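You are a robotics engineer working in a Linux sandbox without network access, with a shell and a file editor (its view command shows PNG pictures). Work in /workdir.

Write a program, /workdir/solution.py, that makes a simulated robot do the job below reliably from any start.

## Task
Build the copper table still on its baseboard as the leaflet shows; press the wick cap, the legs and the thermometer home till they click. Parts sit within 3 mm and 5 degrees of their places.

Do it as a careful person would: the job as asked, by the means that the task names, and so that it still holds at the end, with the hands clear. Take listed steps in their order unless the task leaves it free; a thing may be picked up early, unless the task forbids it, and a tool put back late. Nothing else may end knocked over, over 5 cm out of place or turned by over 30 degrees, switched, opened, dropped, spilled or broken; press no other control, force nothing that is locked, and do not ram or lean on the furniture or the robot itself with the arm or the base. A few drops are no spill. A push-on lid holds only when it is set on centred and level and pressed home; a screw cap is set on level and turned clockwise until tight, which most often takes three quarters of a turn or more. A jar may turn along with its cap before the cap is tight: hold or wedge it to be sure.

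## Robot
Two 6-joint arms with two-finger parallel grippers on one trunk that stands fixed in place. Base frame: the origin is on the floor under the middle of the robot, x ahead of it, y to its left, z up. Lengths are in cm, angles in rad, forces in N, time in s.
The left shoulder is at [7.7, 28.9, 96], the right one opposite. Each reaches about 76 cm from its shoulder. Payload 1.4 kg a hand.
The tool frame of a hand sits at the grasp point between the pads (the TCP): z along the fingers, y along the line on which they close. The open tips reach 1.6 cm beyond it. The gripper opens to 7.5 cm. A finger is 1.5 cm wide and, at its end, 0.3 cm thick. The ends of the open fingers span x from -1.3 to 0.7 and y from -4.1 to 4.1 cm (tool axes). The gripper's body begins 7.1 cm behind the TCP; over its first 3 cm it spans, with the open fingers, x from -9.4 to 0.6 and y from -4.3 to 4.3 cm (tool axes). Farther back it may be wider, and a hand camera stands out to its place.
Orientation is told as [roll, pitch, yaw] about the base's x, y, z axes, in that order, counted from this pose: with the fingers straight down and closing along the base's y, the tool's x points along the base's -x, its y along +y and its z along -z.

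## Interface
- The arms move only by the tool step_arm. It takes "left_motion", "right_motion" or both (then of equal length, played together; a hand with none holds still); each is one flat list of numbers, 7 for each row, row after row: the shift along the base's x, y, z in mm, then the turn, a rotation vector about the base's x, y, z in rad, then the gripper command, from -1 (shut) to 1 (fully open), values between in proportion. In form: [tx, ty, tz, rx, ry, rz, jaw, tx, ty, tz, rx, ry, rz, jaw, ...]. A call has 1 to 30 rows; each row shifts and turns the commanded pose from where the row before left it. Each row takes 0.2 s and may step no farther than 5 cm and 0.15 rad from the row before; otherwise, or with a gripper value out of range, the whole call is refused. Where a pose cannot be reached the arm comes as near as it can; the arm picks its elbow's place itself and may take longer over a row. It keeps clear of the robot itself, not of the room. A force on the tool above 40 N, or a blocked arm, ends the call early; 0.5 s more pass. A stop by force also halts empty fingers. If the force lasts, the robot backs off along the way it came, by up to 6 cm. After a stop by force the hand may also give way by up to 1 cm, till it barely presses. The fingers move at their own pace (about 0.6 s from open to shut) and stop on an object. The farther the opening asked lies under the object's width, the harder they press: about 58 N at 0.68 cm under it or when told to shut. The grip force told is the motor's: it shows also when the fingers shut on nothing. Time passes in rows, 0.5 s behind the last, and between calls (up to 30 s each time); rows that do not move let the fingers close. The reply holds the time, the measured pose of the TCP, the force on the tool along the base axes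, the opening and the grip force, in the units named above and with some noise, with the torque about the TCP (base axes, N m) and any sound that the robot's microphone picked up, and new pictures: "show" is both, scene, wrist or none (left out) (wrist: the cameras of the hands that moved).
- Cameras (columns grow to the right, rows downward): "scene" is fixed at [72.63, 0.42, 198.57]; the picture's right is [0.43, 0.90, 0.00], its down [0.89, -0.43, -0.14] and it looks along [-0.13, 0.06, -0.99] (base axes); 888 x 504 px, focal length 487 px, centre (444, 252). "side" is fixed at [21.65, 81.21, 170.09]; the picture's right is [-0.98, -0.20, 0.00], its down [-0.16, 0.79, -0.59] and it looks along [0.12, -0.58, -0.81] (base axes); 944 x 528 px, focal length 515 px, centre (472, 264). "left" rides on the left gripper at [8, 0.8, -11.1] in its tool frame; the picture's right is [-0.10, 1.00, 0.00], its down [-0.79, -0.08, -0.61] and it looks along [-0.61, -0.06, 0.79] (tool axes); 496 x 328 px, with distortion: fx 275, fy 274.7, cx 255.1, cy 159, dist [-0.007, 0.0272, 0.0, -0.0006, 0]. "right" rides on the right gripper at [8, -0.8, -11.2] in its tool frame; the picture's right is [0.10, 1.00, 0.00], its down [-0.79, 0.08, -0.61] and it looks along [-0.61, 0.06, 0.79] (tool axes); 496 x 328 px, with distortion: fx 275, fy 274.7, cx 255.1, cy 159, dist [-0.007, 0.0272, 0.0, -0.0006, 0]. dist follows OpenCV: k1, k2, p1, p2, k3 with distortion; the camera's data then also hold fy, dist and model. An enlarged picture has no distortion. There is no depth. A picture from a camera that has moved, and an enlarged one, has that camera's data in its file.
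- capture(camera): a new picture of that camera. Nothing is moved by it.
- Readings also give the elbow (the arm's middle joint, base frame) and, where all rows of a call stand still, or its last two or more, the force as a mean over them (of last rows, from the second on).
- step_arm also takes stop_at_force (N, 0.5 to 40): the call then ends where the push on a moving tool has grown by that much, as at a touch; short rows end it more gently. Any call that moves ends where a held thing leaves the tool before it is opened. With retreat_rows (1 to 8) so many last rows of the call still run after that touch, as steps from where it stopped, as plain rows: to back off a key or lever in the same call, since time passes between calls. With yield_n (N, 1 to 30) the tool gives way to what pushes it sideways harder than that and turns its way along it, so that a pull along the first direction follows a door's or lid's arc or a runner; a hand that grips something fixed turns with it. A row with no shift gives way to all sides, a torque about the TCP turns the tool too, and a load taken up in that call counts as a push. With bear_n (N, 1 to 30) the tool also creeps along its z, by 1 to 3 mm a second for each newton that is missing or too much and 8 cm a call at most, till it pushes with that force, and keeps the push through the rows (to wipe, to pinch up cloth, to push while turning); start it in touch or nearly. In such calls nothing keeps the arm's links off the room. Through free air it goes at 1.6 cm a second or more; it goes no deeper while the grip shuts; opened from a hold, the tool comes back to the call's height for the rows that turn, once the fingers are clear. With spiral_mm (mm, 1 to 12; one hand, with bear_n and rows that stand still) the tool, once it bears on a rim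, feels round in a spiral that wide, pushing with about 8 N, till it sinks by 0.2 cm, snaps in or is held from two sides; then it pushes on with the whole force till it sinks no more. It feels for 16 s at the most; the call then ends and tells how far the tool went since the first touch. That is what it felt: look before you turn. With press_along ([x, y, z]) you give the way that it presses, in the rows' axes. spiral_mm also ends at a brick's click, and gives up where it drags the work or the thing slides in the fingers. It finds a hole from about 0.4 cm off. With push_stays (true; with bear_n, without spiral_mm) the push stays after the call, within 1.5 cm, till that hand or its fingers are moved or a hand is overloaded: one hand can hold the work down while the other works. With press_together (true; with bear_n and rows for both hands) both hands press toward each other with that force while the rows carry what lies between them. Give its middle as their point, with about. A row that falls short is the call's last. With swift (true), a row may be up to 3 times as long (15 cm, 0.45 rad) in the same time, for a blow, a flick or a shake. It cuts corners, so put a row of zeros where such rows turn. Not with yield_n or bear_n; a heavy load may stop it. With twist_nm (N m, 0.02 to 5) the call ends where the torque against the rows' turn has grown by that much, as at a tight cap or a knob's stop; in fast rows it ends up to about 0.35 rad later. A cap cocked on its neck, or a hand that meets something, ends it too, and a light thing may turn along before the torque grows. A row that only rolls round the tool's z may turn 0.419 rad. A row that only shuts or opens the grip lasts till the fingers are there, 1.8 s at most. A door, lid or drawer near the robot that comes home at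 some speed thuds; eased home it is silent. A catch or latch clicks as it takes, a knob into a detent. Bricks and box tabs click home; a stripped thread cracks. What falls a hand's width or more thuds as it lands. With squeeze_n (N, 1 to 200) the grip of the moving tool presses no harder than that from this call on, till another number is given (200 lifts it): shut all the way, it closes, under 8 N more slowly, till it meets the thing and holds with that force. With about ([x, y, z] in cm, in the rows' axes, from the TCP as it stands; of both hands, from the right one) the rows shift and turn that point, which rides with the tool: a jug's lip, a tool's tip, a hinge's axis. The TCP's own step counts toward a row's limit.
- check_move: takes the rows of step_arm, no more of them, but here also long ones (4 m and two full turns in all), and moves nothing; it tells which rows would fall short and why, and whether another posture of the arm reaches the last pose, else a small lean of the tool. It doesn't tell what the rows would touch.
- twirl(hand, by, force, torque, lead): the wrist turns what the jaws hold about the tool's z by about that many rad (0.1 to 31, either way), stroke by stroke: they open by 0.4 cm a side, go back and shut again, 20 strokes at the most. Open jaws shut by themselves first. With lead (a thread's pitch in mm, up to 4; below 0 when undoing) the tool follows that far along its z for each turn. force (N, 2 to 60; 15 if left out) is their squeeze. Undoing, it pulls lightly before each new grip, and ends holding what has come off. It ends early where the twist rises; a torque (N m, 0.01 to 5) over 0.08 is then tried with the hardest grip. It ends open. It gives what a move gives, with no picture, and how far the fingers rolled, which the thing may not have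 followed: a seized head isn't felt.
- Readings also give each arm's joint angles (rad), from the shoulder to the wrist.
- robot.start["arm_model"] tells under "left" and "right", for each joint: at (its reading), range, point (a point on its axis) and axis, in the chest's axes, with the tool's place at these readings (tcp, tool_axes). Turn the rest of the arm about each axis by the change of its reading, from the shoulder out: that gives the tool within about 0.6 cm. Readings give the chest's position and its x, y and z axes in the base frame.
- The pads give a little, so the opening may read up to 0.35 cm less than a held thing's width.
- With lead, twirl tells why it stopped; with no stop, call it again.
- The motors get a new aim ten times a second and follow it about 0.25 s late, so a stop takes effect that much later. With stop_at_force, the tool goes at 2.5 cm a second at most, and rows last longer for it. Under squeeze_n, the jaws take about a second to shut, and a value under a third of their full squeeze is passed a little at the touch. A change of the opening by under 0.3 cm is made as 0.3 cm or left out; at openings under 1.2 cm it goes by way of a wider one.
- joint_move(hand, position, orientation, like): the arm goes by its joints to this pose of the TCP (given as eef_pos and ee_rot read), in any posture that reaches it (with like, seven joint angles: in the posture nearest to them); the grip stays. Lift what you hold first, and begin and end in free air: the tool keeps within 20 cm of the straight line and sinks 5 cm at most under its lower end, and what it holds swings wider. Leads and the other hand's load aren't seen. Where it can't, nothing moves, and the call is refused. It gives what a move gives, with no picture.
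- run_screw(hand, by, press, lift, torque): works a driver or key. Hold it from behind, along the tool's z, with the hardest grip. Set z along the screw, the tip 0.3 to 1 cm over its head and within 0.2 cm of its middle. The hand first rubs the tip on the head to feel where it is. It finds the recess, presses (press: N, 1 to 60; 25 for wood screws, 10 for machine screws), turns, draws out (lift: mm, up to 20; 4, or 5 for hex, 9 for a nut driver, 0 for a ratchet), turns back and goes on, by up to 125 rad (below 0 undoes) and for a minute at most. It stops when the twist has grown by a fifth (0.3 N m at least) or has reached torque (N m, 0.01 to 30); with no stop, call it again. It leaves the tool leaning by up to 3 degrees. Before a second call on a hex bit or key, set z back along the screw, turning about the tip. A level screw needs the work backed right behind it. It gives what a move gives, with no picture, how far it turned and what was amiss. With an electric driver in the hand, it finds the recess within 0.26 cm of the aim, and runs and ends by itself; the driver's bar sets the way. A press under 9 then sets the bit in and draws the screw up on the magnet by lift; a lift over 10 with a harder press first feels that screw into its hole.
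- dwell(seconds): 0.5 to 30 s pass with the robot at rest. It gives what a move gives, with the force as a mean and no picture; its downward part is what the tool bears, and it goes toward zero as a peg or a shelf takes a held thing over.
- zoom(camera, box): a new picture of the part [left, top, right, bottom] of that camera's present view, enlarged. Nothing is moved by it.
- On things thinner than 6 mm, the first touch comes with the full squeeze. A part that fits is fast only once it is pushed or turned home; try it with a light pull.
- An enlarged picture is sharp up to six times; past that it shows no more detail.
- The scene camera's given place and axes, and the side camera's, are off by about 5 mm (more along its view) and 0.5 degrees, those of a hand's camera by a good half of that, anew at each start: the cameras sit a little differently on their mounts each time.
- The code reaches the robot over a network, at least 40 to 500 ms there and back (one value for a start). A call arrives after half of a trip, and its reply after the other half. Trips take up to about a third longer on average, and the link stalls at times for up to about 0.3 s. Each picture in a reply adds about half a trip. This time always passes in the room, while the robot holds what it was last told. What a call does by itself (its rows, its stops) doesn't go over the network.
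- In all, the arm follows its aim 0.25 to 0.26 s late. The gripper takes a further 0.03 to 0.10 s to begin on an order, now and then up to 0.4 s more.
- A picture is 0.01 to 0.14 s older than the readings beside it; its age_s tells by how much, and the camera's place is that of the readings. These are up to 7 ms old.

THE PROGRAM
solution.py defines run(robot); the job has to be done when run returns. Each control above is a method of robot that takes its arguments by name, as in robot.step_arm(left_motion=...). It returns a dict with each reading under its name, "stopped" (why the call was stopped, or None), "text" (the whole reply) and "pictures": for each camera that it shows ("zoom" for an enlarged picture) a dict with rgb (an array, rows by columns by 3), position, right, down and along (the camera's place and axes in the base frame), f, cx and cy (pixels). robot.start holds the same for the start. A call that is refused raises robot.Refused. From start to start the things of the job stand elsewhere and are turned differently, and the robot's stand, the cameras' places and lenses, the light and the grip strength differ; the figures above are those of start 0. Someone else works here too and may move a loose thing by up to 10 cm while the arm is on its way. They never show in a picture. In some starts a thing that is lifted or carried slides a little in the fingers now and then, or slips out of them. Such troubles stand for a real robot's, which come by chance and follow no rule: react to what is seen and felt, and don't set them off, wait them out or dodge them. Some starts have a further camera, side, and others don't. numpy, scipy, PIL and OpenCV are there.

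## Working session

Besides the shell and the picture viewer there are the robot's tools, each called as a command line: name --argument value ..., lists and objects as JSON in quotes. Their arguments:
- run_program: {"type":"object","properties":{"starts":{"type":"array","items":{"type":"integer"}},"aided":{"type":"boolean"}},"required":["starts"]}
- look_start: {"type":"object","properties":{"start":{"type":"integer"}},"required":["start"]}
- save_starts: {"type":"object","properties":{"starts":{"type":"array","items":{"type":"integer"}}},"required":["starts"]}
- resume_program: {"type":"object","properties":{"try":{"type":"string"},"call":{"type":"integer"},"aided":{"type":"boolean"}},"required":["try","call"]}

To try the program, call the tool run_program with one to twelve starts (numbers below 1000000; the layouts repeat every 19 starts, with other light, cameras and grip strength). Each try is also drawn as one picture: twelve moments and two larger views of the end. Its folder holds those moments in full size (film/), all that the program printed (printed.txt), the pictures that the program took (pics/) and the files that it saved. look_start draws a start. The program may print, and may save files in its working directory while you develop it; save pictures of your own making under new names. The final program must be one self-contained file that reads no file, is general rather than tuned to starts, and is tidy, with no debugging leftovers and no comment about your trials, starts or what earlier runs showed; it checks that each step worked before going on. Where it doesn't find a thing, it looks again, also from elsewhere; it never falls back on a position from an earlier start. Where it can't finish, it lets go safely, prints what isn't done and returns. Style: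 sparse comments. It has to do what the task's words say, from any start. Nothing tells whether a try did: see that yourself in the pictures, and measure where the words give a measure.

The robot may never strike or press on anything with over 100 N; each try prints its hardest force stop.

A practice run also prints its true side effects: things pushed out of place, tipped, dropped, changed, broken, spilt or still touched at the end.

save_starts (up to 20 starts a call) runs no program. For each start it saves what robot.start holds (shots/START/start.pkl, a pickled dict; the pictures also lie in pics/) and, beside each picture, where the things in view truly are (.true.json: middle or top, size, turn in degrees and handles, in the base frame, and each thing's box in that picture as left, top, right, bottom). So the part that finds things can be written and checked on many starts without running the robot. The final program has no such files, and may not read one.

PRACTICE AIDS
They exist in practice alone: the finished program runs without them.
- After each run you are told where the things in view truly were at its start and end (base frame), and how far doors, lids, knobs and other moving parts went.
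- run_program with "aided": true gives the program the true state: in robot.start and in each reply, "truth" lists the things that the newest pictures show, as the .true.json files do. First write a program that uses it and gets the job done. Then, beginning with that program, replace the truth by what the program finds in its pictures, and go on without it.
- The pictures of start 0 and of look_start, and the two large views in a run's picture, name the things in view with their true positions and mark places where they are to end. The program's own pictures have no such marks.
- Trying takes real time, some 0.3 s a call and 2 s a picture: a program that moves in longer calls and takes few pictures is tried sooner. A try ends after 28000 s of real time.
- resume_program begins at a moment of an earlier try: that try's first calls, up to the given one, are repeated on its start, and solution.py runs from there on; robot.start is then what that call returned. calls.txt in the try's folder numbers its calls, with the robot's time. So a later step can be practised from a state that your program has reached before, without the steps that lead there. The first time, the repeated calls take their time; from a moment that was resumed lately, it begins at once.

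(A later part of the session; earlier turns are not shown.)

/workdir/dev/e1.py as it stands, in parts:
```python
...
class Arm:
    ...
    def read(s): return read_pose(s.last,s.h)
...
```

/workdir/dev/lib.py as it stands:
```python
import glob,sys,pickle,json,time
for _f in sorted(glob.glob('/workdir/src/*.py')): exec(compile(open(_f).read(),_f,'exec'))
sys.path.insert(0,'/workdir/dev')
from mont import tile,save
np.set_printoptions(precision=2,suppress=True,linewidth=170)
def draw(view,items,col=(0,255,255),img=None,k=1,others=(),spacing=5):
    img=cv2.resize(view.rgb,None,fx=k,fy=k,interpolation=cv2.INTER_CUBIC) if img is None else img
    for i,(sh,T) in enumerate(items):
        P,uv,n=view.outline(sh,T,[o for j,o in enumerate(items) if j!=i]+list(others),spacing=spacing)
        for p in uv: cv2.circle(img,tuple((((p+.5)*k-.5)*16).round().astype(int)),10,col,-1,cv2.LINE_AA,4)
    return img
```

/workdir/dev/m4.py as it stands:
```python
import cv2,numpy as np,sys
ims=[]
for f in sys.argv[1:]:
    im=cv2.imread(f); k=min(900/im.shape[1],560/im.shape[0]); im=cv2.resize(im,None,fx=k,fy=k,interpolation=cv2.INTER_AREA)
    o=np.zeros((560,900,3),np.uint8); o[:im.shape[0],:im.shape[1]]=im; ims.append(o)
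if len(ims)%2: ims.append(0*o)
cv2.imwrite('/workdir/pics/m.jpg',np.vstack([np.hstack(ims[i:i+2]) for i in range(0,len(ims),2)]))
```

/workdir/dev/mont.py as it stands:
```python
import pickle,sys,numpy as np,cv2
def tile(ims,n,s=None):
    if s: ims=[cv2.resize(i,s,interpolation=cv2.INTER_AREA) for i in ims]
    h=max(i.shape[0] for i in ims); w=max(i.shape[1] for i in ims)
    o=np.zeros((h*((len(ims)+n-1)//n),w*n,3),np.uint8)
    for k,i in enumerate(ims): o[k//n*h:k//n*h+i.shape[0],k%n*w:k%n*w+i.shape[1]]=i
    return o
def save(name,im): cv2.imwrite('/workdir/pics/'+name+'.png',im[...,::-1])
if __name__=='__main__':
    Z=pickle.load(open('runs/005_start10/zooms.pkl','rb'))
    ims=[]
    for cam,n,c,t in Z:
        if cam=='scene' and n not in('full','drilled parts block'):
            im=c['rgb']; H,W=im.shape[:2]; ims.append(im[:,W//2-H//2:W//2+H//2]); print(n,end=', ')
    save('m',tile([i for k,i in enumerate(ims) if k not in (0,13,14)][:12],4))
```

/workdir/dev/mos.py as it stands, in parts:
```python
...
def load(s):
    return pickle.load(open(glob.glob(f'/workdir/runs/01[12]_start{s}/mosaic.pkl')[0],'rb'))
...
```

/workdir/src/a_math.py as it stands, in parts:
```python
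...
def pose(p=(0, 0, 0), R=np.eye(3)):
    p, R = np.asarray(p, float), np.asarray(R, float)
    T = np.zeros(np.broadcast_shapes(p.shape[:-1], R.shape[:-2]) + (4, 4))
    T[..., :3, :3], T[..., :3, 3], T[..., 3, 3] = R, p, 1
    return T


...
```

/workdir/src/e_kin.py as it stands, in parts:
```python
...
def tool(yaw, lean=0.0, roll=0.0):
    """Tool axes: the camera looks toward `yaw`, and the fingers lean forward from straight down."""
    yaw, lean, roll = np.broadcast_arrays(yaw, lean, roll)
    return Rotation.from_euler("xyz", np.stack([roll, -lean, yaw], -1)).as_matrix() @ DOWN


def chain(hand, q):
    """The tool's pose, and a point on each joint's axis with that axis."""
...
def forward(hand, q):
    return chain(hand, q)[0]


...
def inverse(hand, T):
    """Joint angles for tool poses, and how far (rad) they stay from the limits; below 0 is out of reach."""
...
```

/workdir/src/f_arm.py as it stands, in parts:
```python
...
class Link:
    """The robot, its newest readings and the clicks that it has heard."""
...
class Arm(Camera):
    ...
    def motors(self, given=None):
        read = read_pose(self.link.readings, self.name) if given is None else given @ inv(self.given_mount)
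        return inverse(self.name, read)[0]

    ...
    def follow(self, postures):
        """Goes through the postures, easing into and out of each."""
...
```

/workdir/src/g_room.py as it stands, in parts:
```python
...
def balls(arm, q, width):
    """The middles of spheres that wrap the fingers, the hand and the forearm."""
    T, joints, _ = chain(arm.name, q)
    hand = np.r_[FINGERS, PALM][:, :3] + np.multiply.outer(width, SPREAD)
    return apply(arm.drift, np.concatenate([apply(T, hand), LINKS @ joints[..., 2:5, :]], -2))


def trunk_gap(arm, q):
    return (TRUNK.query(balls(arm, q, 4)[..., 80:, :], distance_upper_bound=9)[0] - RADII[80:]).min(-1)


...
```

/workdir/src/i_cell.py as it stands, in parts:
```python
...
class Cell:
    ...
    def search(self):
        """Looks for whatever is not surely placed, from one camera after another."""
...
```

run_program --starts '[0]'

```text
start 0: the program ran to its end; ended at 95 s after 68 calls; force stops 0; side effects: none; picture: runs/022_start0/film.png
truly, at the start (base frame, cm): still baseboard middle [48.0, 10.0, 78.4], turned -90.0 degrees; spirit burner middle [61.3, 15.0, 75.8], turned 80.0 degrees; stand ring middle [44.3, 39.3, 75.9], turned -88.0 degrees; copper boiler middle [28.9, 20.4, 78.4], turned -106.0 degrees; herb sieve middle [41.3, 58.7, 76.8], turned 163.0 degrees; onion head middle [43.6, -18.8, 78.9], turned -97.0 degrees; receiving glass middle [62.5, -20.2, 76.3], turned 81.0 degrees; copper cooler middle [31.6, -15.3, 77.9], turned -27.0 degrees; copper coil middle [80.7, -34.8, 76.6], turned 130.0 degrees; wick cap middle [33.0, -2.2, 75.3], turned -42.0 degrees; stand leg middle [54.7, -15.8, 79.6], turned -95.0 degrees; stand leg middle [54.4, -19.3, 79.6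], turned -95.0 degrees; stand leg middle [54.1, -22.8, 79.6], turned -95.0 degrees; dial thermometer middle [62.5, 2.4, 75.8], turned -168.0 degrees; ring rest middle [44.3, 39.3, 74.9], turned -108.0 degrees; drilled parts block middle [53.9, -25.0, 75.1], turned -95.0 degrees
truly, at the end (base frame, cm): still baseboard middle [48.0, 10.0, 78.4], turned -90.0 degrees; spirit burner middle [61.3, 15.0, 75.8], turned 80.0 degrees; stand ring middle [44.3, 39.3, 75.9], turned -88.0 degrees; copper boiler middle [28.9, 20.4, 78.4], turned -106.0 degrees; herb sieve middle [41.3, 58.7, 76.8], turned 163.0 degrees; onion head middle [43.6, -18.8, 78.9], turned -97.0 degrees; receiving glass middle [62.5, -20.2, 76.3], turned 81.0 degrees; copper cooler middle [31.6, -15.3, 77.9], turned -27.0 degrees; copper coil middle [80.7, -34.8, 76.6], turned 130.0 degrees; wick cap middle [33.0, -2.2, 75.3], turned -42.0 degrees; stand leg middle [54.7, -15.8, 79.6], turned -95.0 degrees; stand leg middle [54.4, -19.3, 79.6], turned -95.0 degrees; stand leg middle [54.1, -22.8, 79.6], turned -95.0 degrees; dial thermometer middle [62.5, 2.4, 75.8], turned -168.0 degrees; drilled parts block middle [53.9, -25.0, 75.1], turned -95.0 degrees; ring rest middle [44.3, 39.3, 74.9], turned -108.0 degrees
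touch t 19.6 gap 0.0 0.00 F [-5.1  1.9  1.7] pos [ 64.04 -51.94  74.13] rot -0.792 
4 t 21.1 gap 3.0 0.08 F [ 0.2 -1.8  2.8] pos [ 63.13 -51.71  72.43] rot -0.756 
8 t 22.6 gap 6.6 0.18 F [-0.3 -0.9  8.3] pos [ 62.9  -51.86  72.13] rot -0.745 
10 t 23.9 gap 8.5 0.22 F [ 0.9 -0.1 10.8] pos [ 62.82 -51.86  72.04] rot -0.74 
11 t 25.1 gap 9.4 0.25 F [ 2.6 -2.  11.7] pos [ 62.8  -51.85  72.02] rot -0.74 
12 t 26.2 gap 10.3 0.27 F [ 6.3 -1.9 13.8] pos [ 62.76 -51.86  72.  ] rot -0.738 
stop 13 t 27.8 gap 0.0 0.00 F [ 1.5 -0.8  1.8] pos [ 63.32 -52.18  72.55] rot -0.766 stopped in row 2 (right hand): the arm was blocked (hand on 
touch t 41.3 gap 0.0 0.00 F [-0.1  0.  -0.4] pos [ 64.48 -52.01  74.73] rot -0.803 
10 t 44.5 gap 7.6 0.20 F [ 4.1 -1.7  9.4] pos [ 62.49 -51.98  71.87] rot -0.726 
stop ramp t 51.0 gap 0.0 0.00 F [-4.2  1.2  2.7] pos [ 62.57 -52.35  72.16] rot -0.737 stopped in row 28 (right hand): the arm was blocked (hand on
touch t 64.9 gap 0.0 0.00 F [-3.6  1.3  1.2] pos [ 64.18 -51.87  74.77] rot -0.79 
10 t 68.2 gap 7.3 0.20 F [ 0.1 -1.2  8.5] pos [ 62.14 -52.04  71.72] rot -0.714 
pulse t 70.9 gap 3.6 0.10 F [ 2.5 -2.5  5.8] pos [ 62.2  -52.15  71.73] rot -0.712 
touch t 80.6 gap 0.0 0.00 F [0.3 0.8 1.1] pos [ 64.42 -51.97  77.2 ] rot -0.799 
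bear_n 10 t 82.3 gap 0.0 0.00 F [-1.5  0.1  1.5] pos [ 64.33 -51.93  74.9 ] rot -0.796 
    ["right joints allow a turn about the tool's z of: [2.094, -2.094]", 'stops so far: 2']
bear_n 16 t 85.0 gap 0.0 0.00 F [-8.8  2.5 13.7] pos [ 64.23 -51.95  72.44] rot -0.771 
    ["right joints allow a turn about the tool's z of: [2.094, -2.094]", 'stops so far: 2']
bear_n 16 t 87.8 gap 0.0 0.00 F [-10.5   3.8  16.8] pos [ 64.24 -51.95  72.33] rot -0.766 
    ["right joints allow a turn about the tool's z of: [2.094, -2.094]", 'stops so far: 2']
bear_n 22 t 90.5 gap 0.0 0.00 F [-11.9   4.   21.7] pos [ 64.22 -51.94  72.1 ] rot -0.752 
    ["right joints allow a turn about the tool's z of: [2.094, -2.094]", 'stops so far: 2']
bear_n 22 t 93.2 gap 0.0 0.00 F [-11.4   4.   22.8] pos [ 64.21 -51.97  72.06] rot -0.749 
    ["right joints allow a turn about the tool's z of: [2.094, -2.094]", 'stops so far: 2']
up t 94.7 gap 0.0 0.00 F [ 2.5 -0.7 -2. ] pos [ 63.72 -51.75  73.71] rot -0.768
```

```bash
cd /workdir; grep -n "cooler" runs/021_start43/log.txt | cut -c1-150 | head -14; grep " find " runs/021_start43/log.txt | cut -c1-100 | sed -n 12,40p; python3 - <<'E'
import re,subprocess
L=open('/workdir/runs/021_start43/log.txt').read().split('\n')
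ids=[int(re.search(r'seek#(\d+)',l).group(1)) for l in L if 'seek#' in l and 'cooler' in l]
print(ids[:12])
subprocess.run(['python3','dev/m4.py']+['runs/021_start43/fits/%03d.jpg'%ids[i] for i in (0,2,4,11)])
E
```

```text
8:[12 8s]   find cooler scene sure 0.57 [ 39.03 -43.67  77.91   1.  ]
507:[496 1089s] STEP cooler 0 real 1568
508:[496 1089s]   choose cooler 0.23 right lean 8 z 5.0
509:[498 1097s]     seek#247 spot cooler score 0.55 n 237 strain 6.0 [ 1.5  3.3  2.7  0.  -0.  -1.4]
511:[501 1103s]     seek#248 spot cooler score 0.64 n 254 strain 1.8 [-0.3  0.6  1.4  0.3 -0.1  0. ]
512:[504 1108s]     seek#249 gauge cooler score 0.63 n 270 strain 0.4 [ 0.4  0.4  0.3  0.1 -0.2  0.1]
513:[504 1108s]   took cooler w 5.75 local [-0.   0.6 -0.5 -0.6 -0.1 -0.4]
514:[506 1116s]     seek#250 gauge cooler score 0.61 n 254 strain 2.2 [-0.6 -0.5 -4.7 -2.1 -1.4  0.8]
515:[508 1119s]     seek#251 gauge cooler score 0.61 n 252 strain 0.3 [-0.3 -0.2 -0.   0.4  0.4 -0.9]
516:[508 1119s]   carried cooler w 5.75 lean 10
520:[511 1126s]     seek#254 gauge cooler score 0.46 n 430 strain 0.0 [-0.1  0.3 -0.3  0.1 -0.1 -0.1]
526:[515 1135s]     seek#257 gauge cooler score 0.43 n 475 strain 0.4 [-0.4  0.8 -0.5 -0.1 -0.  -0.1]
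531:[518 1142s]     seek#260 gauge cooler score 0.44 n 476 strain 0.0 [-0.  -0.2  0.1  0.1  0.1 -0. ]
536:[521 1149s]     seek#263 gauge cooler score 0.44 n 474 strain 0.1 [ 0.2 -0.2  0.2 -0.  -0.   0.1]
[12 8s]   find thermometer scene sure 0.42 [ 24.95 -25.09  76.18  -0.05]
[12 8s]   find glass scene sure 0.46 [53.73  2.51 76.31  1.  ]
[12 8s]   find rest scene sure 0.49 [51.84 26.62 74.91  1.  ]
[623 1341s]   find coil scene sure 0.6 [ 33.08 -38.13  76.62  -0.01]
[247, 248, 249, 250, 251, 254, 257, 260, 263, 266, 269, 272]
```

View /workdir/pics/m.jpg

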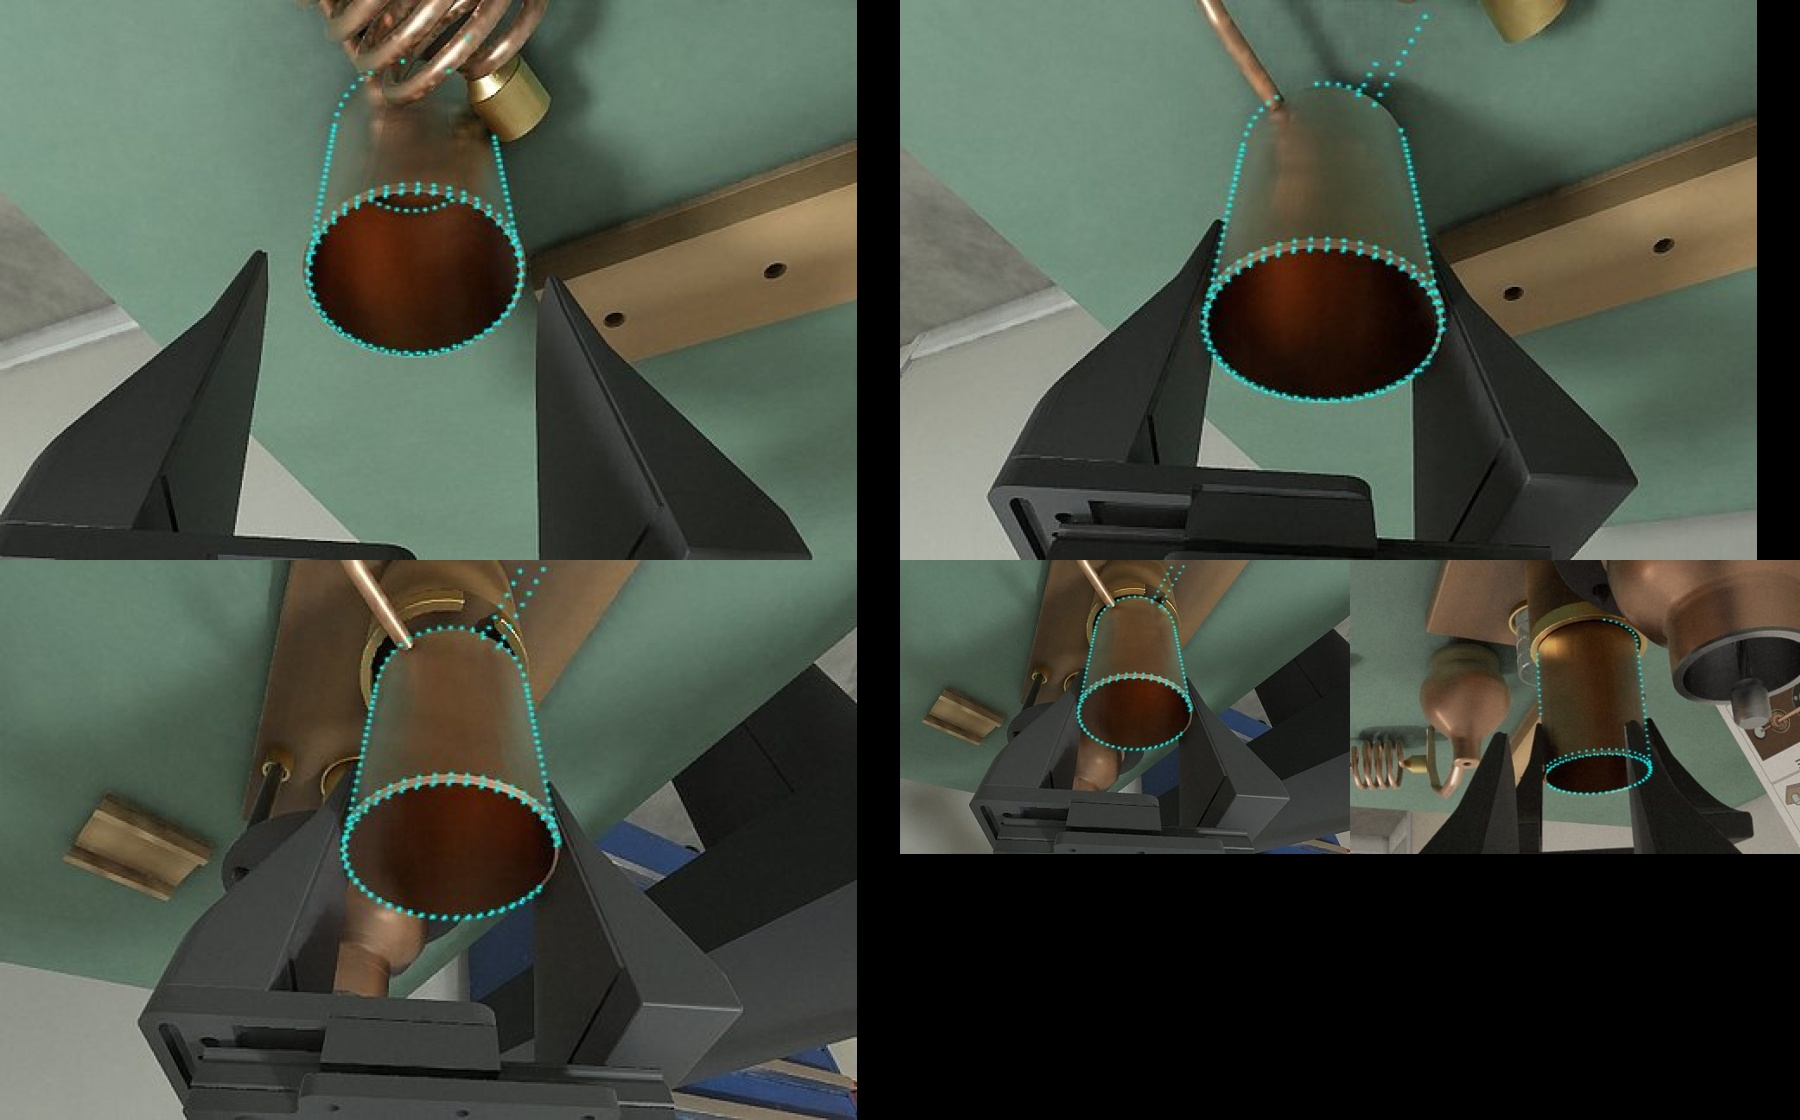

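```bash
cd /workdir; cat src/h_survey.py
```

```text
# ---------------------------------------------------------------- finding things on the table

# For each thing, the plainest first: a point in its thickest part, and a radius that it covers there from any side.
CORES = {"leaflet": ((0, 3, 5), 3.5), "baseboard": ((0, 0, 1.8), 5), "block": ((0, 0, 2), 2), "ring": ((0, 0, 0), 3),
         "boiler": ((0, 0, 4), 3), "head": ((0, 0, 3.3), 2.3), "cooler": ((0, 0, 7), 1.2), "sieve": ((0, 0, 1.8), 1.4),
         "burner": ((0, 0, 1.5), 1.4), "cap": ((0, 0, 1), 0.7), "coil": ((0, 0, 4.8), 0.8), "thermometer": ((0, 0, 5), 0.3),
         "leg": ((0, 0, 5), 0.25), "glass": ((0, 0, 2.3), 0), "rest": ((0, 0, 1), 3)}
SPANS = {"ring": 120, "rest": 180, "cooler": 360, "coil": 360}
ROUND = ("burner", "cap", "leg", "boiler", "sieve", "glass", "thermometer")
ON_SIDE = rot(90 * DEG * EY)


def resting(kind, R):
    """The pose on the table with this turn, with the thing's core over the origin."""
    core = R @ CORES[kind][0]
    return pose([-core[0], -core[1], TABLE - (0 if R[2, 2] == 1 else (SHAPES[kind].cloud @ R[2]).min())], R)


def as_laid_out(kind):
    if kind == "coil":
        return [resting(kind, ON_SIDE @ rot(roll * EZ)) for roll in (0, np.pi)]
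    if kind == "thermometer":
        return [resting(kind, rot(tilt * DEG * EY)) for tilt in (90, 99, 72)]
    return [shifted(resting(kind, np.eye(3)), EZ * (1.8 if kind == "ring" else 0))]


@functools.lru_cache
def as_fallen(kind):
    """All the poses in which a part can come to rest."""
    cloud, i = SHAPES[kind].cloud, np.arange(3000)
    z = 1 - (2 * i + 1) / len(i)
    ups = np.r_[[EZ, -EZ], np.c_[np.sqrt(1 - z * z) * np.cos(2.4 * i), np.sqrt(1 - z * z) * np.sin(2.4 * i), z]]
    height = -((cloud[ConvexHull(cloud).vertices] - cloud.mean(0)) @ ups.T).min(0)
    stable, kept = height <= height[cKDTree(ups).query(ups, 25)[1]].min(1), []
    for up in ups[stable][np.argsort(height[stable])]:
        alike = [abs(np.arccos(u[2]) - np.arccos(up[2])) < 0.25 if kind in ROUND + ("ring", "coil") else u @ up > 0.9 for u in kept]
        if not any(alike):
            kept.append(up)
    return [resting(kind, rot(np.pi * EX) if up[2] == -1 else rot(swing(up, EZ))) for up in kept[:5]]


def as_set_down(kind):
    """The poses in which a part may be left on the table, the handiest first."""
    return ([] if kind == "leg" else as_laid_out(kind)[:1]) + as_fallen(kind)[:1 if kind == "leg" else 3]


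def doubt_at_rest(T, shift, turn):
    """The belief in the pose of a thing that stands, or lies and may have rolled."""
    if abs(T[2, 2]) > 0.97:
        return belief([shift, shift, 0.12], [0.6, 0.6, turn])
    side = unit(np.cross(EZ, T[:3, 2]))
    doubt = belief([shift, shift, 0.15], [0.6, 4, turn], np.c_[np.cross(side, EZ), side, EZ])
    roll = np.r_[0, 0, 0, T[:3, 2]] * 6 * turn * DEG
    return np.linalg.inv(np.linalg.inv(doubt) + np.outer(roll, roll))


def merit(fit):
    return fit.total - 0.25 * fit.count


def refine(view, group, T, shift, turn, others):
    """The fit of a thing at rest near the pose T."""
    shape = group[0][0]
    F = pose(apply(T, shape.centre))
    L = inv(F) @ T
    fit = seek([view.around(F[:3, 3], shape.radius + 2 + 3 * shift)], [(s, L @ M) for s, M in group], F, doubt_at_rest(T, shift, turn), others)
    fit.T = fit.T @ L
    return fit


def best_spin(views, kind, T, others, span):
    """The fit of a nearly round thing, turned about its own axis by up to half the span either way."""
    shape, prior = SHAPES[kind], belief(0.1, [0.4, 0.4, 4], T[:3, :3])
    views = [view.around(apply(T, shape.centre), shape.radius + 3) for view in views]
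    return max((Fit(views, [(shape, np.eye(4))], T @ spin(a * DEG), prior, others, (6, 3)) for a in np.arange(-span / 2, span / 2, 8)), key=merit)


def within(corners, P, margin):
    sides = ConvexHull(corners[:, :2]).equations
    return (P[..., :2] @ sides[:, :2].T + sides[:, 2]).max(-1) < margin


class Survey:
    """Searches a picture for things that stand out from the table's own colour."""

    def __init__(self, view):
        self.view = view
        self.pixel = norm(view.on_plane(view.c, TABLE) - view.eye) / view.f
        self.flat = view.smaller(max(1, 0.15 / self.pixel))
        tint = np.diff(np.log(cv2.GaussianBlur(self.flat.rgb, (0, 0), 1) + 8.0), axis=2)
        uv = self.flat.project(np.reshape(np.mgrid[28:66, -50:51, TABLE:TABLE + 1], (3, -1)).T)
        samples = tint[tuple(uv[self.flat.holds(uv)].astype(int).T[::-1])]
        for _ in range(3):
            colour = np.median(samples, 0)
            samples = samples[norm(samples - colour, axis=1) <= np.percentile(norm(samples - colour, axis=1), 75)]
        bare = cv2.morphologyEx(np.uint8(norm(tint - colour, axis=2) < 0.11), cv2.MORPH_OPEN, np.ones((5, 5)))
        _, labels, stats, _ = cv2.connectedComponentsWithStats(bare)
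        self.bare = labels == 1 + np.argmax(stats[1:, cv2.CC_STAT_AREA])
        corners = cv2.convexHull(np.argwhere(self.bare)[:, ::-1].astype(np.int32))
        self.inside = cv2.fillConvexPoly(np.zeros_like(bare), corners, 1) > 0
        self.corners = self.flat.on_plane(corners[:, 0], TABLE)

    def covered(self, things):
        mask = np.zeros(self.bare.shape, np.uint8)
        for shape, T in things:
            for solid in shape.solids:
                for piece in solid.pieces():
                    if apply(inv(self.flat.T) @ T, piece)[:, 2].min() > 1:
                        cv2.fillConvexPoly(mask, cv2.convexHull(self.flat.project(apply(T, piece)).astype(np.int32)), 1)
        return cv2.dilate(mask, np.ones((5, 5))) > 0

    def spots(self, kind, known, height, apart):
        """Places where a thing's core may be."""
        radius = CORES[kind][1]
        depth = cv2.distanceTransform(np.uint8(~known & ~(self.bare & (radius > 0))), cv2.DIST_L2, 5)
        near = cv2.dilate(np.uint8(self.inside), np.ones((21, 21))) > 0
        uv = np.argwhere(near & (depth > 0))[::3, ::-1]
        P = self.flat.on_plane(uv, height)
        ok = depth[uv[:, 1], uv[:, 0]] * norm(P - self.flat.eye, axis=1) / self.flat.f >= radius
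        P = P[ok & within(self.corners, P, 1.5) & (norm(P[:, :2] - [6, 0], axis=1) < 105)] * [1, 1, 0]
        spots = []
        while len(P):
            close = np.abs(P - P[0]).max(1) <= 2 * apart
            close &= np.abs(P - P[close].min(0)).max(1) <= 2 * apart
            spots.append((P[close].min(0) + P[close].max(0)) / 2)
            P = P[~close] if close.any() else P[1:]
        return spots

    def find(self, kind, rests, others, extras=()):
        """The best fits of a thing anywhere on the table."""
        shape, known, found = SHAPES[kind], self.covered(others), []
        group, pixel = [(shape, np.eye(4)), *extras], np.clip(shape.radius / 30, 0.15, 0.7)
        view, reach = self.view.smaller(max(1, pixel / self.pixel)), max(4, shape.radius / 2)
        window = int(reach / pixel) + 4
        free = np.pad(cv2.resize(np.float32(~known), tuple(view.size), interpolation=cv2.INTER_AREA), window)
        maps = [m * free for m in view.edge_maps(window)]
        for rest in rests:
            core, count = apply(rest, CORES[kind][0]), int(np.clip(2 * shape.radius / pixel, 24, 60))
            if abs(rest[2, 2]) > 0.99 and kind in ROUND + ("ring",):
                count = 1
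            for spot in self.spots(kind, known, core[2], reach):
                guesses = pose(spot) @ spin(np.arange(count) * 2 * np.pi / count) @ rest
                for score, T, shift in hunt(view, maps, group, guesses, window)[:12]:
                    at = view.on_plane(view.project(spot + core) + shift, core[2])
                    found.append((score, shifted(T, at - spot - core)))
        fits, tried = [], []
        for _, T in sorted(found, key=lambda c: -c[0]):
            if len(fits) < 6 and all(norm(gap(T, U) * [1, 1, 1, 3, 3, 3]) > 1.2 for U in tried) and self.stands_out(kind, T, known):
                tried.append(T)
                fits.append(refine(self.view, group, T, 2.5 * pixel, 5, others))
        fits = sorted(fits, key=merit)[-3 if kind == "coil" else -1:]
        if kind in SPANS:
            fits = [refine(self.view, group, best_spin([self.view], kind, fit.T, others, SPANS[kind]).T, 0.2, 2, others) for fit in fits]
        return fits

    def stands_out(self, kind, T, known):
        """Whether a thing at this pose is on the table, and covers something that is not yet accounted for."""
        P = apply(T, SHAPES[kind].points)
        foot, uv = P[P[:, 2] < P[:, 2].min() + 1], self.flat.project(P)
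        u, v = uv[self.flat.holds(uv)].astype(int).T
        odd = np.sum(self.inside[v, u] & ~self.bare[v, u] & ~known[v, u]) / len(P)
        plain = len(u) == len(P) and kind in ("glass", "cooler") and np.mean(known[v, u]) < 0.6
        return plain and np.mean(within(self.corners, foot, 0.5)) > 0.9 or odd > 0.17
```

```bash
cd /workdir; cat > dev/x6.py <<'E'
exec(open('/workdir/dev/lib.py').read())
def run(robot):
    link=Link(robot); arms=[Arm(link,n) for n in HANDS]; rng=np.random.default_rng(int(robot.start['left_eef_pos'][0]*100)); out=[]
    for a in arms: a.follow([a.q*[1,1,1,1,0,0]+[0,-0.2,0,0,0,0]]); a.follow([PARK[a.name]])
    t0=time.time()
    while time.time()-t0<300:
        k={}; paths={}
        b=rng.integers(2); arm=arms[b]; sg=1-2*b
        p=np.array([rng.uniform(14,42),sg*rng.uniform(-20,62),rng.uniform(75,112) if rng.random()<.4 else rng.uniform(75,90)])
        T=pose(p,tool(rng.uniform(-np.pi,np.pi),rng.uniform(-30,90)*DEG))
        q,s=inverse(arm.name,T)
        if s<0.02: continue
        g=trunk_gap(arm,q)
        if g<-2.5 or g>8 and rng.random()<0.7: continue
        mid=np.array([q[0],0.55,1.3,0.9,0,0]); mid0=np.r_[PARK[arm.name][0],mid[1:]]
        P=np.r_[np.linspace(arm.motors(),mid0,4),np.linspace(mid0,mid,6)[1:],np.linspace(mid,q,13)[1:]]
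        F=forward(arm.name,P)
        try: r=robot.check_move(**{arm.name+'_motion':np.c_[gap(F[:-1],F[1:])*[10,10,10,1,1,1],np.ones(len(P)-1)].ravel().tolist()})['text']
        except robot.Refused as e: r='REFUSED %s'%e
        out.append((arm.name,P,r))
    pickle.dump(out,open('sc.pkl','wb')); print(len(out))
E
echo ok
```

```text
ok
```

run_program --starts '[0,1]'

```text
start 0: the program ran to its end; ended at 195 s after 839 calls; force stops 0; side effects: none; picture: runs/023_start0/film.png
truly, at the start (base frame, cm): still baseboard middle [48.0, 10.0, 78.4], turned -90.0 degrees; spirit burner middle [61.3, 15.0, 75.8], turned 80.0 degrees; stand ring middle [44.3, 39.3, 75.9], turned -88.0 degrees; copper boiler middle [28.9, 20.4, 78.4], turned -106.0 degrees; herb sieve middle [41.3, 58.7, 76.8], turned 163.0 degrees; onion head middle [43.6, -18.8, 78.9], turned -97.0 degrees; receiving glass middle [62.5, -20.2, 76.3], turned 81.0 degrees; copper cooler middle [31.6, -15.3, 77.9], turned -27.0 degrees; copper coil middle [80.7, -34.8, 76.6], turned 130.0 degrees; wick cap middle [33.0, -2.2, 75.3], turned -42.0 degrees; stand leg middle [54.7, -15.8, 79.6], turned -95.0 degrees; stand leg middle [54.4, -19.3, 79.6], turned -95.0 degrees; stand leg middle [54.1, -22.8, 79.6], turned -95.0 degrees; dial thermometer middle [62.5, 2.4, 75.8], turned -168.0 degrees; ring rest middle [44.3, 39.3, 74.9], turned -108.0 degrees; drilled parts block middle [53.9, -25.0, 75.1], turned -95.0 degrees
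truly, at the end (base frame, cm): still baseboard middle [48.0, 10.0, 78.4], turned -90.0 degrees; spirit burner middle [61.3, 15.0, 75.8], turned 80.0 degrees; stand ring middle [44.3, 39.3, 75.9], turned -88.0 degrees; copper boiler middle [28.9, 20.4, 78.4], turned -106.0 degrees; herb sieve middle [41.3, 58.7, 76.8], turned 163.0 degrees; onion head middle [43.6, -18.8, 78.9], turned -97.0 degrees; receiving glass middle [62.5, -20.2, 76.3], turned 81.0 degrees; copper cooler middle [31.6, -15.3, 77.9], turned -27.0 degrees; copper coil middle [80.7, -34.8, 76.6], turned 130.0 degrees; wick cap middle [33.0, -2.2, 75.3], turned -42.0 degrees; stand leg middle [54.7, -15.8, 79.6], turned -95.0 degrees; stand leg middle [54.4, -19.3, 79.6], turned -95.0 degrees; stand leg middle [54.1, -22.8, 79.6], turned -95.0 degrees; dial thermometer middle [62.5, 2.4, 75.8], turned -168.0 degrees
835

start 1: the program ran to its end; ended at 124 s after 1021 calls; force stops 0; side effects: none; picture: runs/023_start1/film.png
truly, at the start (base frame, cm): still baseboard middle [55.6, 9.1, 78.4], turned -93.0 degrees; spirit burner middle [39.3, -4.9, 75.8], turned 151.0 degrees; stand ring middle [64.3, 38.4, 75.9], turned -66.0 degrees; copper boiler middle [44.1, 40.9, 78.4], turned -1.0 degrees; herb sieve middle [42.9, 56.0, 76.8], turned -7.0 degrees; onion head middle [51.8, -20.2, 78.9], turned -92.0 degrees; receiving glass middle [42.1, -29.9, 76.3], turned 64.0 degrees; copper cooler middle [39.9, -18.2, 77.9], turned -40.0 degrees; copper coil middle [41.1, -35.0, 76.6], turned -69.0 degrees; wick cap middle [45.1, 31.2, 75.3], turned -51.0 degrees; stand leg middle [64.5, -12.5, 79.6], turned -90.0 degrees; stand leg middle [64.5, -16.0, 79.6], turned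 -90.0 degrees; stand leg middle [64.5, -19.5, 79.6], turned -90.0 degrees; dial thermometer middle [75.4, -22.3, 75.8], turned 21.0 degrees
truly, at the end (base frame, cm): still baseboard middle [55.6, 9.1, 78.4], turned -93.0 degrees; spirit burner middle [39.3, -4.9, 75.8], turned 151.0 degrees; stand ring middle [64.3, 38.4, 75.9], turned -66.0 degrees; copper boiler middle [44.1, 40.9, 78.4], turned -1.0 degrees; herb sieve middle [42.9, 56.0, 76.8], turned -7.0 degrees; onion head middle [51.8, -20.2, 78.9], turned -92.0 degrees; receiving glass middle [42.1, -29.9, 76.3], turned 64.0 degrees; copper cooler middle [39.9, -18.2, 77.9], turned -40.0 degrees; copper coil middle [41.1, -35.0, 76.6], turned -69.0 degrees; wick cap middle [45.1, 31.2, 75.3], turned -51.0 degrees; stand leg middle [64.5, -12.5, 79.6], turned -90.0 degrees; stand leg middle [64.5, -16.0, 79.6], turned -90.0 degrees; stand leg middle [64.5, -19.5, 79.6], turned -90.0 degrees; dial thermometer middle [75.4, -22.3, 75.8], turned 21.0 degrees
1017
```

```bash
cd /workdir; cat > dev/sc3.py <<'E'
exec(open('/workdir/dev/lib.py').read())
import re
out=sum((pickle.load(open('runs/023_start%d/sc.pkl'%i,'rb')) for i in (0,1)),[])
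class A:
    def __init__(s,n): s.name=n; s.drift=np.eye(4)
S=[];c=collections.Counter()
for h,P,r in out:
    if r=='every row is in reach': S.append((h,P[-1],0)); c['ok']+=1; continue
    m=re.match(r"(\w+) hand would fall short: rows? ([\d, ]+?) \(row (\d+): ([^;]*);",r)
    if m and "robot's body" in m.group(4) :
        i=int(m.group(3)); S.append((h,P[i],1)); S.append((h,P[i-1],0)); c['hit']+=1
    else: c[m and m.group(4) or r[:50]]+=1
print(c); pickle.dump(S,open('dev/scb.pkl','wb'))
G=np.array([trunk_gap(A(h),q) for h,q,y in S]); Y=np.array([y for h,q,y in S])
for lo in range(-4,9): m=(G>=lo)&(G<lo+1); print(lo,m.sum(),Y[m].sum())
for i in np.argsort(-G*Y)[:60:2]:
    h,q,y=S[i]; T=forward(h,q); print('%.1f'%G[i],h,q,T[:3,3])
E
python3 dev/sc3.py
```

```text
Counter({'ok': 1401, 'hit': 451})
-4 1 0
-3 35 13
-2 265 118
-1 303 167
0 285 99
1 265 31
2 192 4
3 169 5
4 114 3
5 113 5
6 97 1
7 61 3
8 7 1
8.4 left [-0.27 -0.52  2.5   0.69  0.   -0.  ] [25.91 24.46 91.21]
7.4 left [-0.54 -0.62  2.46  0.83 -0.06  0.11] [21.98 19.9  93.31]
6.3 left [ 0.06 -0.64  2.57  0.78  0.03 -0.05] [23.29 31.15 90.53]
5.6 left [-0.36 -0.39  2.41  0.94 -0.01  0.09] [21.63 24.3  90.86]
5.3 right [-0.2  -0.5   2.48  0.97  0.   -0.  ] [ 20.28 -32.92  90.64]
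4.8 left [ 0.3  -0.3   2.4   0.94  0.   -0.02] [21.56 34.76 89.66]
4.0 right [ 0.89 -0.96  2.76  0.45 -0.16  0.13] [ 21.22 -14.7   93.04]
3.6 right [-0.55 -0.84  2.45  1.27  0.22 -0.7 ] [ 14.94 -34.45  94.23]
3.2 left [-0.45 -0.28  2.57  0.61  0.01 -0.05] [22.7  21.98 85.35]
3.0 right [ 1.06 -0.34  2.53  1.14 -0.16 -0.72] [ 15.29 -24.83  89.21]
2.5 right [ 0.7  -0.62  2.59  1.1  -0.46  1.42] [ 17.92 -24.54  89.37]
2.0 left [-0.13 -0.68  2.65  1.01  0.36 -1.15] [18.52 30.46 88.12]
1.9 right [-1.48 -0.27  2.49  0.85  0.17  1.02] [ 13.99 -46.54  88.05]
1.8 left [-1.23 -0.46  2.59  1.17  0.35  0.97] [17.36 25.14 90.7 ]
1.5 right [ 1.09  0.21  2.    0.8   0.01 -0.14] [19.95 -3.93 87.5 ]
1.5 left [-1.04 -0.27  2.46  0.89 -0.21  1.3 ] [15.94 14.18 87.46]
1.3 right [ 1.17 -0.18  2.41  0.87  0.04 -1.3 ] [ 17.05 -12.88  87.41]
1.3 left [-1.01 -0.43  2.59  0.64  0.18 -0.45] [17.03 14.24 87.47]
1.3 right [ 0.92  0.06  2.21  0.89 -0.02 -0.15] [ 19.77 -13.77  87.2 ]
1.3 left [-0.55 -0.25  2.49  0.9   0.02 -1.3 ] [18.76 17.6  87.12]
1.2 left [-0.18 -0.5   2.79  0.49 -0.13  0.33] [22.08 26.33 83.69]
1.1 left [-0.08 -0.11  2.45  1.    0.09  0.44] [18.65 32.42 86.99]
1.1 right [0.51 0.11 2.27 1.05 0.07 0.19] [ 18.25 -20.87  86.87]
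1.1 right [ 1.31  1.02  0.72  1.27  0.06 -0.61] [20.24 17.08 87.39]
1.0 right [ 0.25 -0.62  2.67  0.86 -0.18  0.64] [ 18.95 -27.    87.11]
1.0 right [ 1.23  0.49  1.65  0.59  0.04 -0.08] [20.22 11.32 87.35]
1.0 right [ 0.63 -0.52  2.64  1.02 -0.48  1.57] [ 18.68 -25.39  87.17]
1.0 left [-0.95  0.1   2.21  0.59 -0.45  0.93] [20.26  3.44 86.28]
0.9 right [ 1.21  0.98  0.89  1.23  0.46 -1.27] [19.77 16.99 85.25]
0.9 left [-1.23  0.43  1.72  0.82  0.02  0.32] [19.76 -4.07 87.4 ]/workdir/dev/sc3.py:16: RuntimeWarning: invalid value encountered in multiply
  for i in np.argsort(-G*Y)[:60:2]:
```

```bash
cd /workdir; cat > dev/sc4.py <<'E'
exec(open('/workdir/dev/lib.py').read())
S=pickle.load(open('dev/scb.pkl','rb'))
class A:
    def __init__(s,n): s.name=n; s.drift=np.eye(4)
def seg(P,a,b):
    u=np.clip((P-a)@(b-a)/((b-a)@(b-a)),0,1); return norm(P-a-u[:,None]*(b-a),axis=1),u
R=[]
for h,q,y in S:
    g=trunk_gap(A(h),q); P=balls(A(h),q,7.5)[:160]; J=chain(h,q)[1]
    d1,u1=seg(P,J[0]-9*EZ,J[0]); d2,u2=seg(P,J[1],J[2]); d1-=RADII[:160]; d2-=RADII[:160]
    R.append((y,min(g,20),d1.min(),d1.argmin(),u1[d1.argmin()],d2.min(),d2.argmin(),u2[d2.argmin()]))
R=np.array(R); m=R[:,1]>1.6
print('hits',m.sum()); H=R[m&(R[:,0]==1)]; print(H[np.argsort(-H[:,1])])
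F=R[R[:,0]==0]; print('free: lowest column',np.sort(F[:,2])[:25]); print('free: lowest upper',np.sort(F[:,5])[:25])
E
python3 dev/sc4.py
```

```text
hits 1237
[[  1.     8.39   5.62 159.     1.     3.72 159.     0.  ]
 [  1.     7.99   4.76 158.     1.     2.98 158.     0.  ]
 [  1.     7.44   4.75 158.     1.     3.12 158.     0.04]
 [  1.     7.37   4.04 158.     1.     2.21 158.     0.  ]
 [  1.     6.28   2.58 159.     1.     0.8  159.     0.  ]
 [  1.     5.58   4.44 159.     1.     2.33 159.     0.11]
 [  1.     5.56   5.51 158.     1.     3.32 158.     0.12]
 [  1.     5.38   3.24 159.     1.     1.54 159.     0.  ]
 [  1.     5.32   3.69 159.     1.     1.54 159.     0.12]
 [  1.     5.07   2.66 158.     1.     1.68 158.     0.  ]
 [  1.     4.79   5.8  159.     1.     3.48 159.     0.12]
 [  1.     4.04   4.25 158.     0.93   2.44 158.     0.  ]
 [  1.     4.02   4.68 158.     0.73   3.24 158.     0.  ]
 [  1.     3.79   3.93 158.     1.     2.15 158.     0.06]
 [  1.     3.58   6.37 123.     1.     4.85 111.     0.  ]
 [  1.     3.34   6.99 135.     1.     5.05 137.     0.  ]
 [  1.     3.16   5.04 159.     0.88   3.16 159.     0.  ]
 [  1.     3.12   5.64 159.     1.     3.86 159.     0.  ]
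 [  1.     2.98   6.07 137.     0.88   4.19 137.     0.  ]
 [  1.     2.75   4.92 158.     0.72   3.73 158.     0.  ]
 [  1.     2.48   6.53 136.     0.88   4.71 136.     0.  ]
 [  1.     2.19   4.38 159.     0.76   2.9  159.     0.  ]
 [  1.     1.98   6.29 137.     0.76   4.82 137.     0.  ]
 [  1.     1.95   5.09 136.     0.76   3.68 136.     0.  ]
 [  1.     1.87  12.01 136.     0.69  10.39 136.     0.  ]
 [  1.     1.85   3.48 158.     0.98   2.01 158.     0.  ]
 [  1.     1.76   5.55 136.     0.98   3.93 134.     0.  ]
 [  1.     1.68   4.61 129.     0.66   3.69 129.     0.  ]]
free: lowest column [3.73 4.01 4.51 4.69 4.87 4.89 4.95 5.04 5.2  5.3  5.39 5.53 5.55 5.56 5.74 5.78 5.8  5.8  5.81 5.85 5.89 5.93 5.95 5.97 6.03]
free: lowest upper [3.01 3.02 3.34 3.47 3.55 3.7  3.83 3.91 3.92 3.97 3.99 4.   4.02 4.04 4.07 4.36 4.5  4.54 4.55 4.57 4.58 4.59 4.74 4.76 4.8 ]
```

```bash
cd /workdir; awk '/STEP coil/{f=1} f' runs/021_start40/log.txt | grep -v 'seek#\| find \|trim' | cut -c1-130 | head -84
```

```text
[522 1102s] STEP coil 0 real 1631
[522 1102s]   choose coil 0.35 right lean 84 z 9.0
[534 1127s]   took coil w 1.81 local [-0.9 -0.4 -1.   0.2 -0.1 -0.3]
[537 1136s]   carried coil w 1.81 lean 83
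[538 1144s]   post left
[542 1144s]    measure [-4.2  0.3 85.7  0.3  1.   0.8]
[548 1159s]    measure [ 0.5  1.4 83.1 -0.1 -0.3  0.4]
[553 1170s]    measure [-0.8 -0.2 78.8 -0.2  0.   0.3]
[558 1182s]    measure [-0.6 -0.7 78.1  0.1  0.1  0.1]
[561 1194s]    lower True 1.81 F [-0.8, -0.2, 1.5]
[564 1197s]    measure [ 2.9 -0.9 55.8 -0.1 -0.3  0.1]
[567 1202s]    measure [-0.3 -0.6 54.9  0.6 -0.2  0.4]
[572 1211s]    lower True 2.89 F [-1.2, 0.5, 1.7]
[575 1213s]    measure [ 1.8  1.3 23.8  0.7 -0.5  0.4]
[578 1220s]    measure [ 1.5  0.2 21.  -0.2 -0.  -0.1]
[581 1226s]    measure [ 0.8 -0.1 18.2 -0.3  0.5  0.1]
[586 1235s]    lower True 1.82 F [0.6, 0.0, 2.3]
[588 1235s]    measure [ 1.9 -0.2  4.5 -0.6  0.5 -0.1]
[588 1235s]   enter True
[589 1240s]    bear 3 dev [-1.1 -0.1 -3.3 -0.4  0.9  0. ] F [1.9, 0.9, 2.2] [0.03, -0.11, 0.07] lean 84
[590 1242s]    bear 0 dev [ 0.4 -0.3  1.2 -0.  -0.3 -0.1] F [1.8, 0.4, -1.4] [0.06, -0.06, -0.02] lean 83
[592 1242s]    measure [ 0.9 -1.2  0.2 -1.2  1.2 -0.2]
[592 1242s]   pressed
[599 1267s] SEATED [-0.1 -1.5  0.  -0.3  0.1 -0.3]
[601 1267s]   glance leaf 0.83 base 0.65 bloc 0.87 ring 0.70 boil 0.70 head 0.69 cool 0.61 siev 0.61 burn 0.45 cap 0.56 coil 0.52 
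[601 1267s] STEP head 0 real 1924
[601 1267s]   choose head 0.70 right lean 40 z 8.7
[614 1297s]   took head w 2.18 local [ 0.7 -0.1  0.6 -0.5 -0.6  0.6]
[616 1303s]   carried head w 2.18 lean 38
[617 1309s]   post left
[621 1309s]    measure [ 0.2 -0.8 44.1 -1.1  0.1  0.5]
[628 1331s]    measure [ 0.1 -1.5 40.6 -0.5 -0.5 -0.7]
[633 1341s]    measure [-0.2  0.9 35.1 -0.3 -0.1 -0.4]
[638 1352s]    measure [ 0.2  1.2 36.3 -0.2 -0.5 -0.3]
[643 1363s]    measure [-0.2 -0.6 36.6 -0.6 -0.7  0. ]
[646 1373s]    lower True 1.56 F [3.4, 2.9, 0.4]
[651 1377s]    measure [-0.8 -0.8 14.3 -1.3  0.1 -0. ]
[656 1388s]    measure [-0.2  0.2 15.3 -1.2  0.  -0.2]
[660 1402s]    lower True 1.53 F [5.3, 4.2, 0.9]
[664 1402s]    measure [-0.3  0.1  0.9 -0.7 -0.5 -0.3]
[664 1402s]   enter True
[665 1412s]    bear 3 dev [-0.3 -0.3 -1.3  0.  -0.   0. ] F [1.0, 1.4, 4.9] [-0.02, 0.12, 0.01] lean 39
[666 1414s]    bear 0 dev [ 0.5  0.8  0.9  0.3 -0.2  0. ] F [-1.4, -1.8, -1.1] [-0.08, 0.01, -0.02] lean 39
[670 1414s]    measure [ 0.   0.7  1.  -0.4 -0.4 -0.5]
[670 1414s]   pressed
[677 1441s] SEATED [ 1.   0.7  0.7  0.3 -0.2 -1. ]
[679 1441s]   glance leaf 0.83 base 0.64 bloc 0.88 ring 0.67 boil 0.68 head 0.57 cool 0.61 siev 0.61 burn 0.45 cap 0.56 coil 0.54 
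[679 1441s] STEP thermometer 0 real 2252
[679 1441s]   choose thermometer 2.08 right lean 60 z 5.0
[689 1466s]   took thermometer w 3.44 local [-2.3  0.3 -0.4  0.4 -0.6  0.3]
[692 1474s]   carried thermometer w 3.44 lean 59
[693 1481s]   post left
[697 1481s]    measure [-2.9  1.7 49.4  0.1  0.2 -0.1]
[703 1496s]    measure [-1.   1.1 42.8  0.2 -0.   0.2]
[708 1508s]    measure [ 0.6 -0.8 42.7  0.2 -0.2  0.1]
[713 1520s]    measure [ 1.3 -2.4 40.3  0.2 -0.3  0.1]
[716 1532s]    measure [ 1.2 -0.9 38.6  0.8 -0.1  0.6]
[719 1539s]    measure [ 1.8 -1.2 38.4  0.4 -0.5 -0.4]
[722 1544s]    measure [-0.1 -0.3 37.8  0.4 -0.5 -0.2]
[728 1554s]    lower False 3.78 F [-0.2, 0.6, 3.6]
[730 1554s]    measure [ 1.3  1.5 23.6  1.4 -1.2 -0.3]
[730 1554s]   enter True
[731 1560s]    bear 4 dev [-0.1  0.1  9.4  0.7 -0.9 -0.1] F [-0.9, -1.7, 7.9] [-0.13, 0.2, 0.02] lean 61
[732 1562s]    bear 8 dev [-2.3 -0.8 -4.6 -0.2  0.5  0. ] F [-1.3, -0.1, 7.2] [0.02, 0.01, -0.03] lean 61
[733 1564s]    bear 12 dev [-3.3 -1.3 -6.  -0.5  0.9  0.1] F [-0.9, -0.3, 12.6] [0.01, 0.06, 0.0] lean 61
[734 1566s]    step | stopped in row 4 (right hand): the arm was blocked; the commanded pose is now the measured one
[734 1566s]   !! bear the right arm was stopped: stopped in row 4 (right hand): the arm was blocked; the commanded pose is now the
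[734 1566s]   !! press the right arm was stopped: stopped in row 4 (right hand): the arm was blocked; the commanded pose is now th
[734 1566s]   !! seat the right arm was stopped: stopped in row 4 (right hand): the arm was blocked; the commanded pose is now the
[734 1566s] MISHAP the right arm was stopped: stopped in row 4 (right hand): the arm was blocked; the commanded pose is now the me
[736 1569s]   recovered [(2.54, None), (3.44, 'thermometer')]
[741 1583s]   glance leaf 0.82 base 0.65 bloc 0.88 ring 0.71 boil 0.62 **head 0.08 cool 0.61 siev 0.62 burn 0.45 cap 0.56 coil 0.5
[775 1722s] STEP head 0 real 2856
[778 1733s]   carried thermometer w 3.44 lean 30
[783 1740s]    lower False 1.3 F [0.2, 1.0, 4.1]
[787 1744s]   !! set_down the thermometer is not where it was
[787 1744s] MISHAP the thermometer is not where it was
[787 1744s]   recovered [(2.54, None), (4.83, None)]
[791 1752s]   glance leaf 0.82 base 0.63 bloc 0.88 ring 0.70 boil 0.64 **head 0.05 cool 0.61 siev 0.61 burn 0.45 cap 0.56 coil 0.5
[802 1752s] STEP head 1 real 3001
[802 1752s]   choose head inf
[802 1752s]   detour head inf None
[802 1752s] MISHAP neither hand can bring the head to its place
[802 1752s]   recovered [(2.54, None), (4.83, None)]
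```

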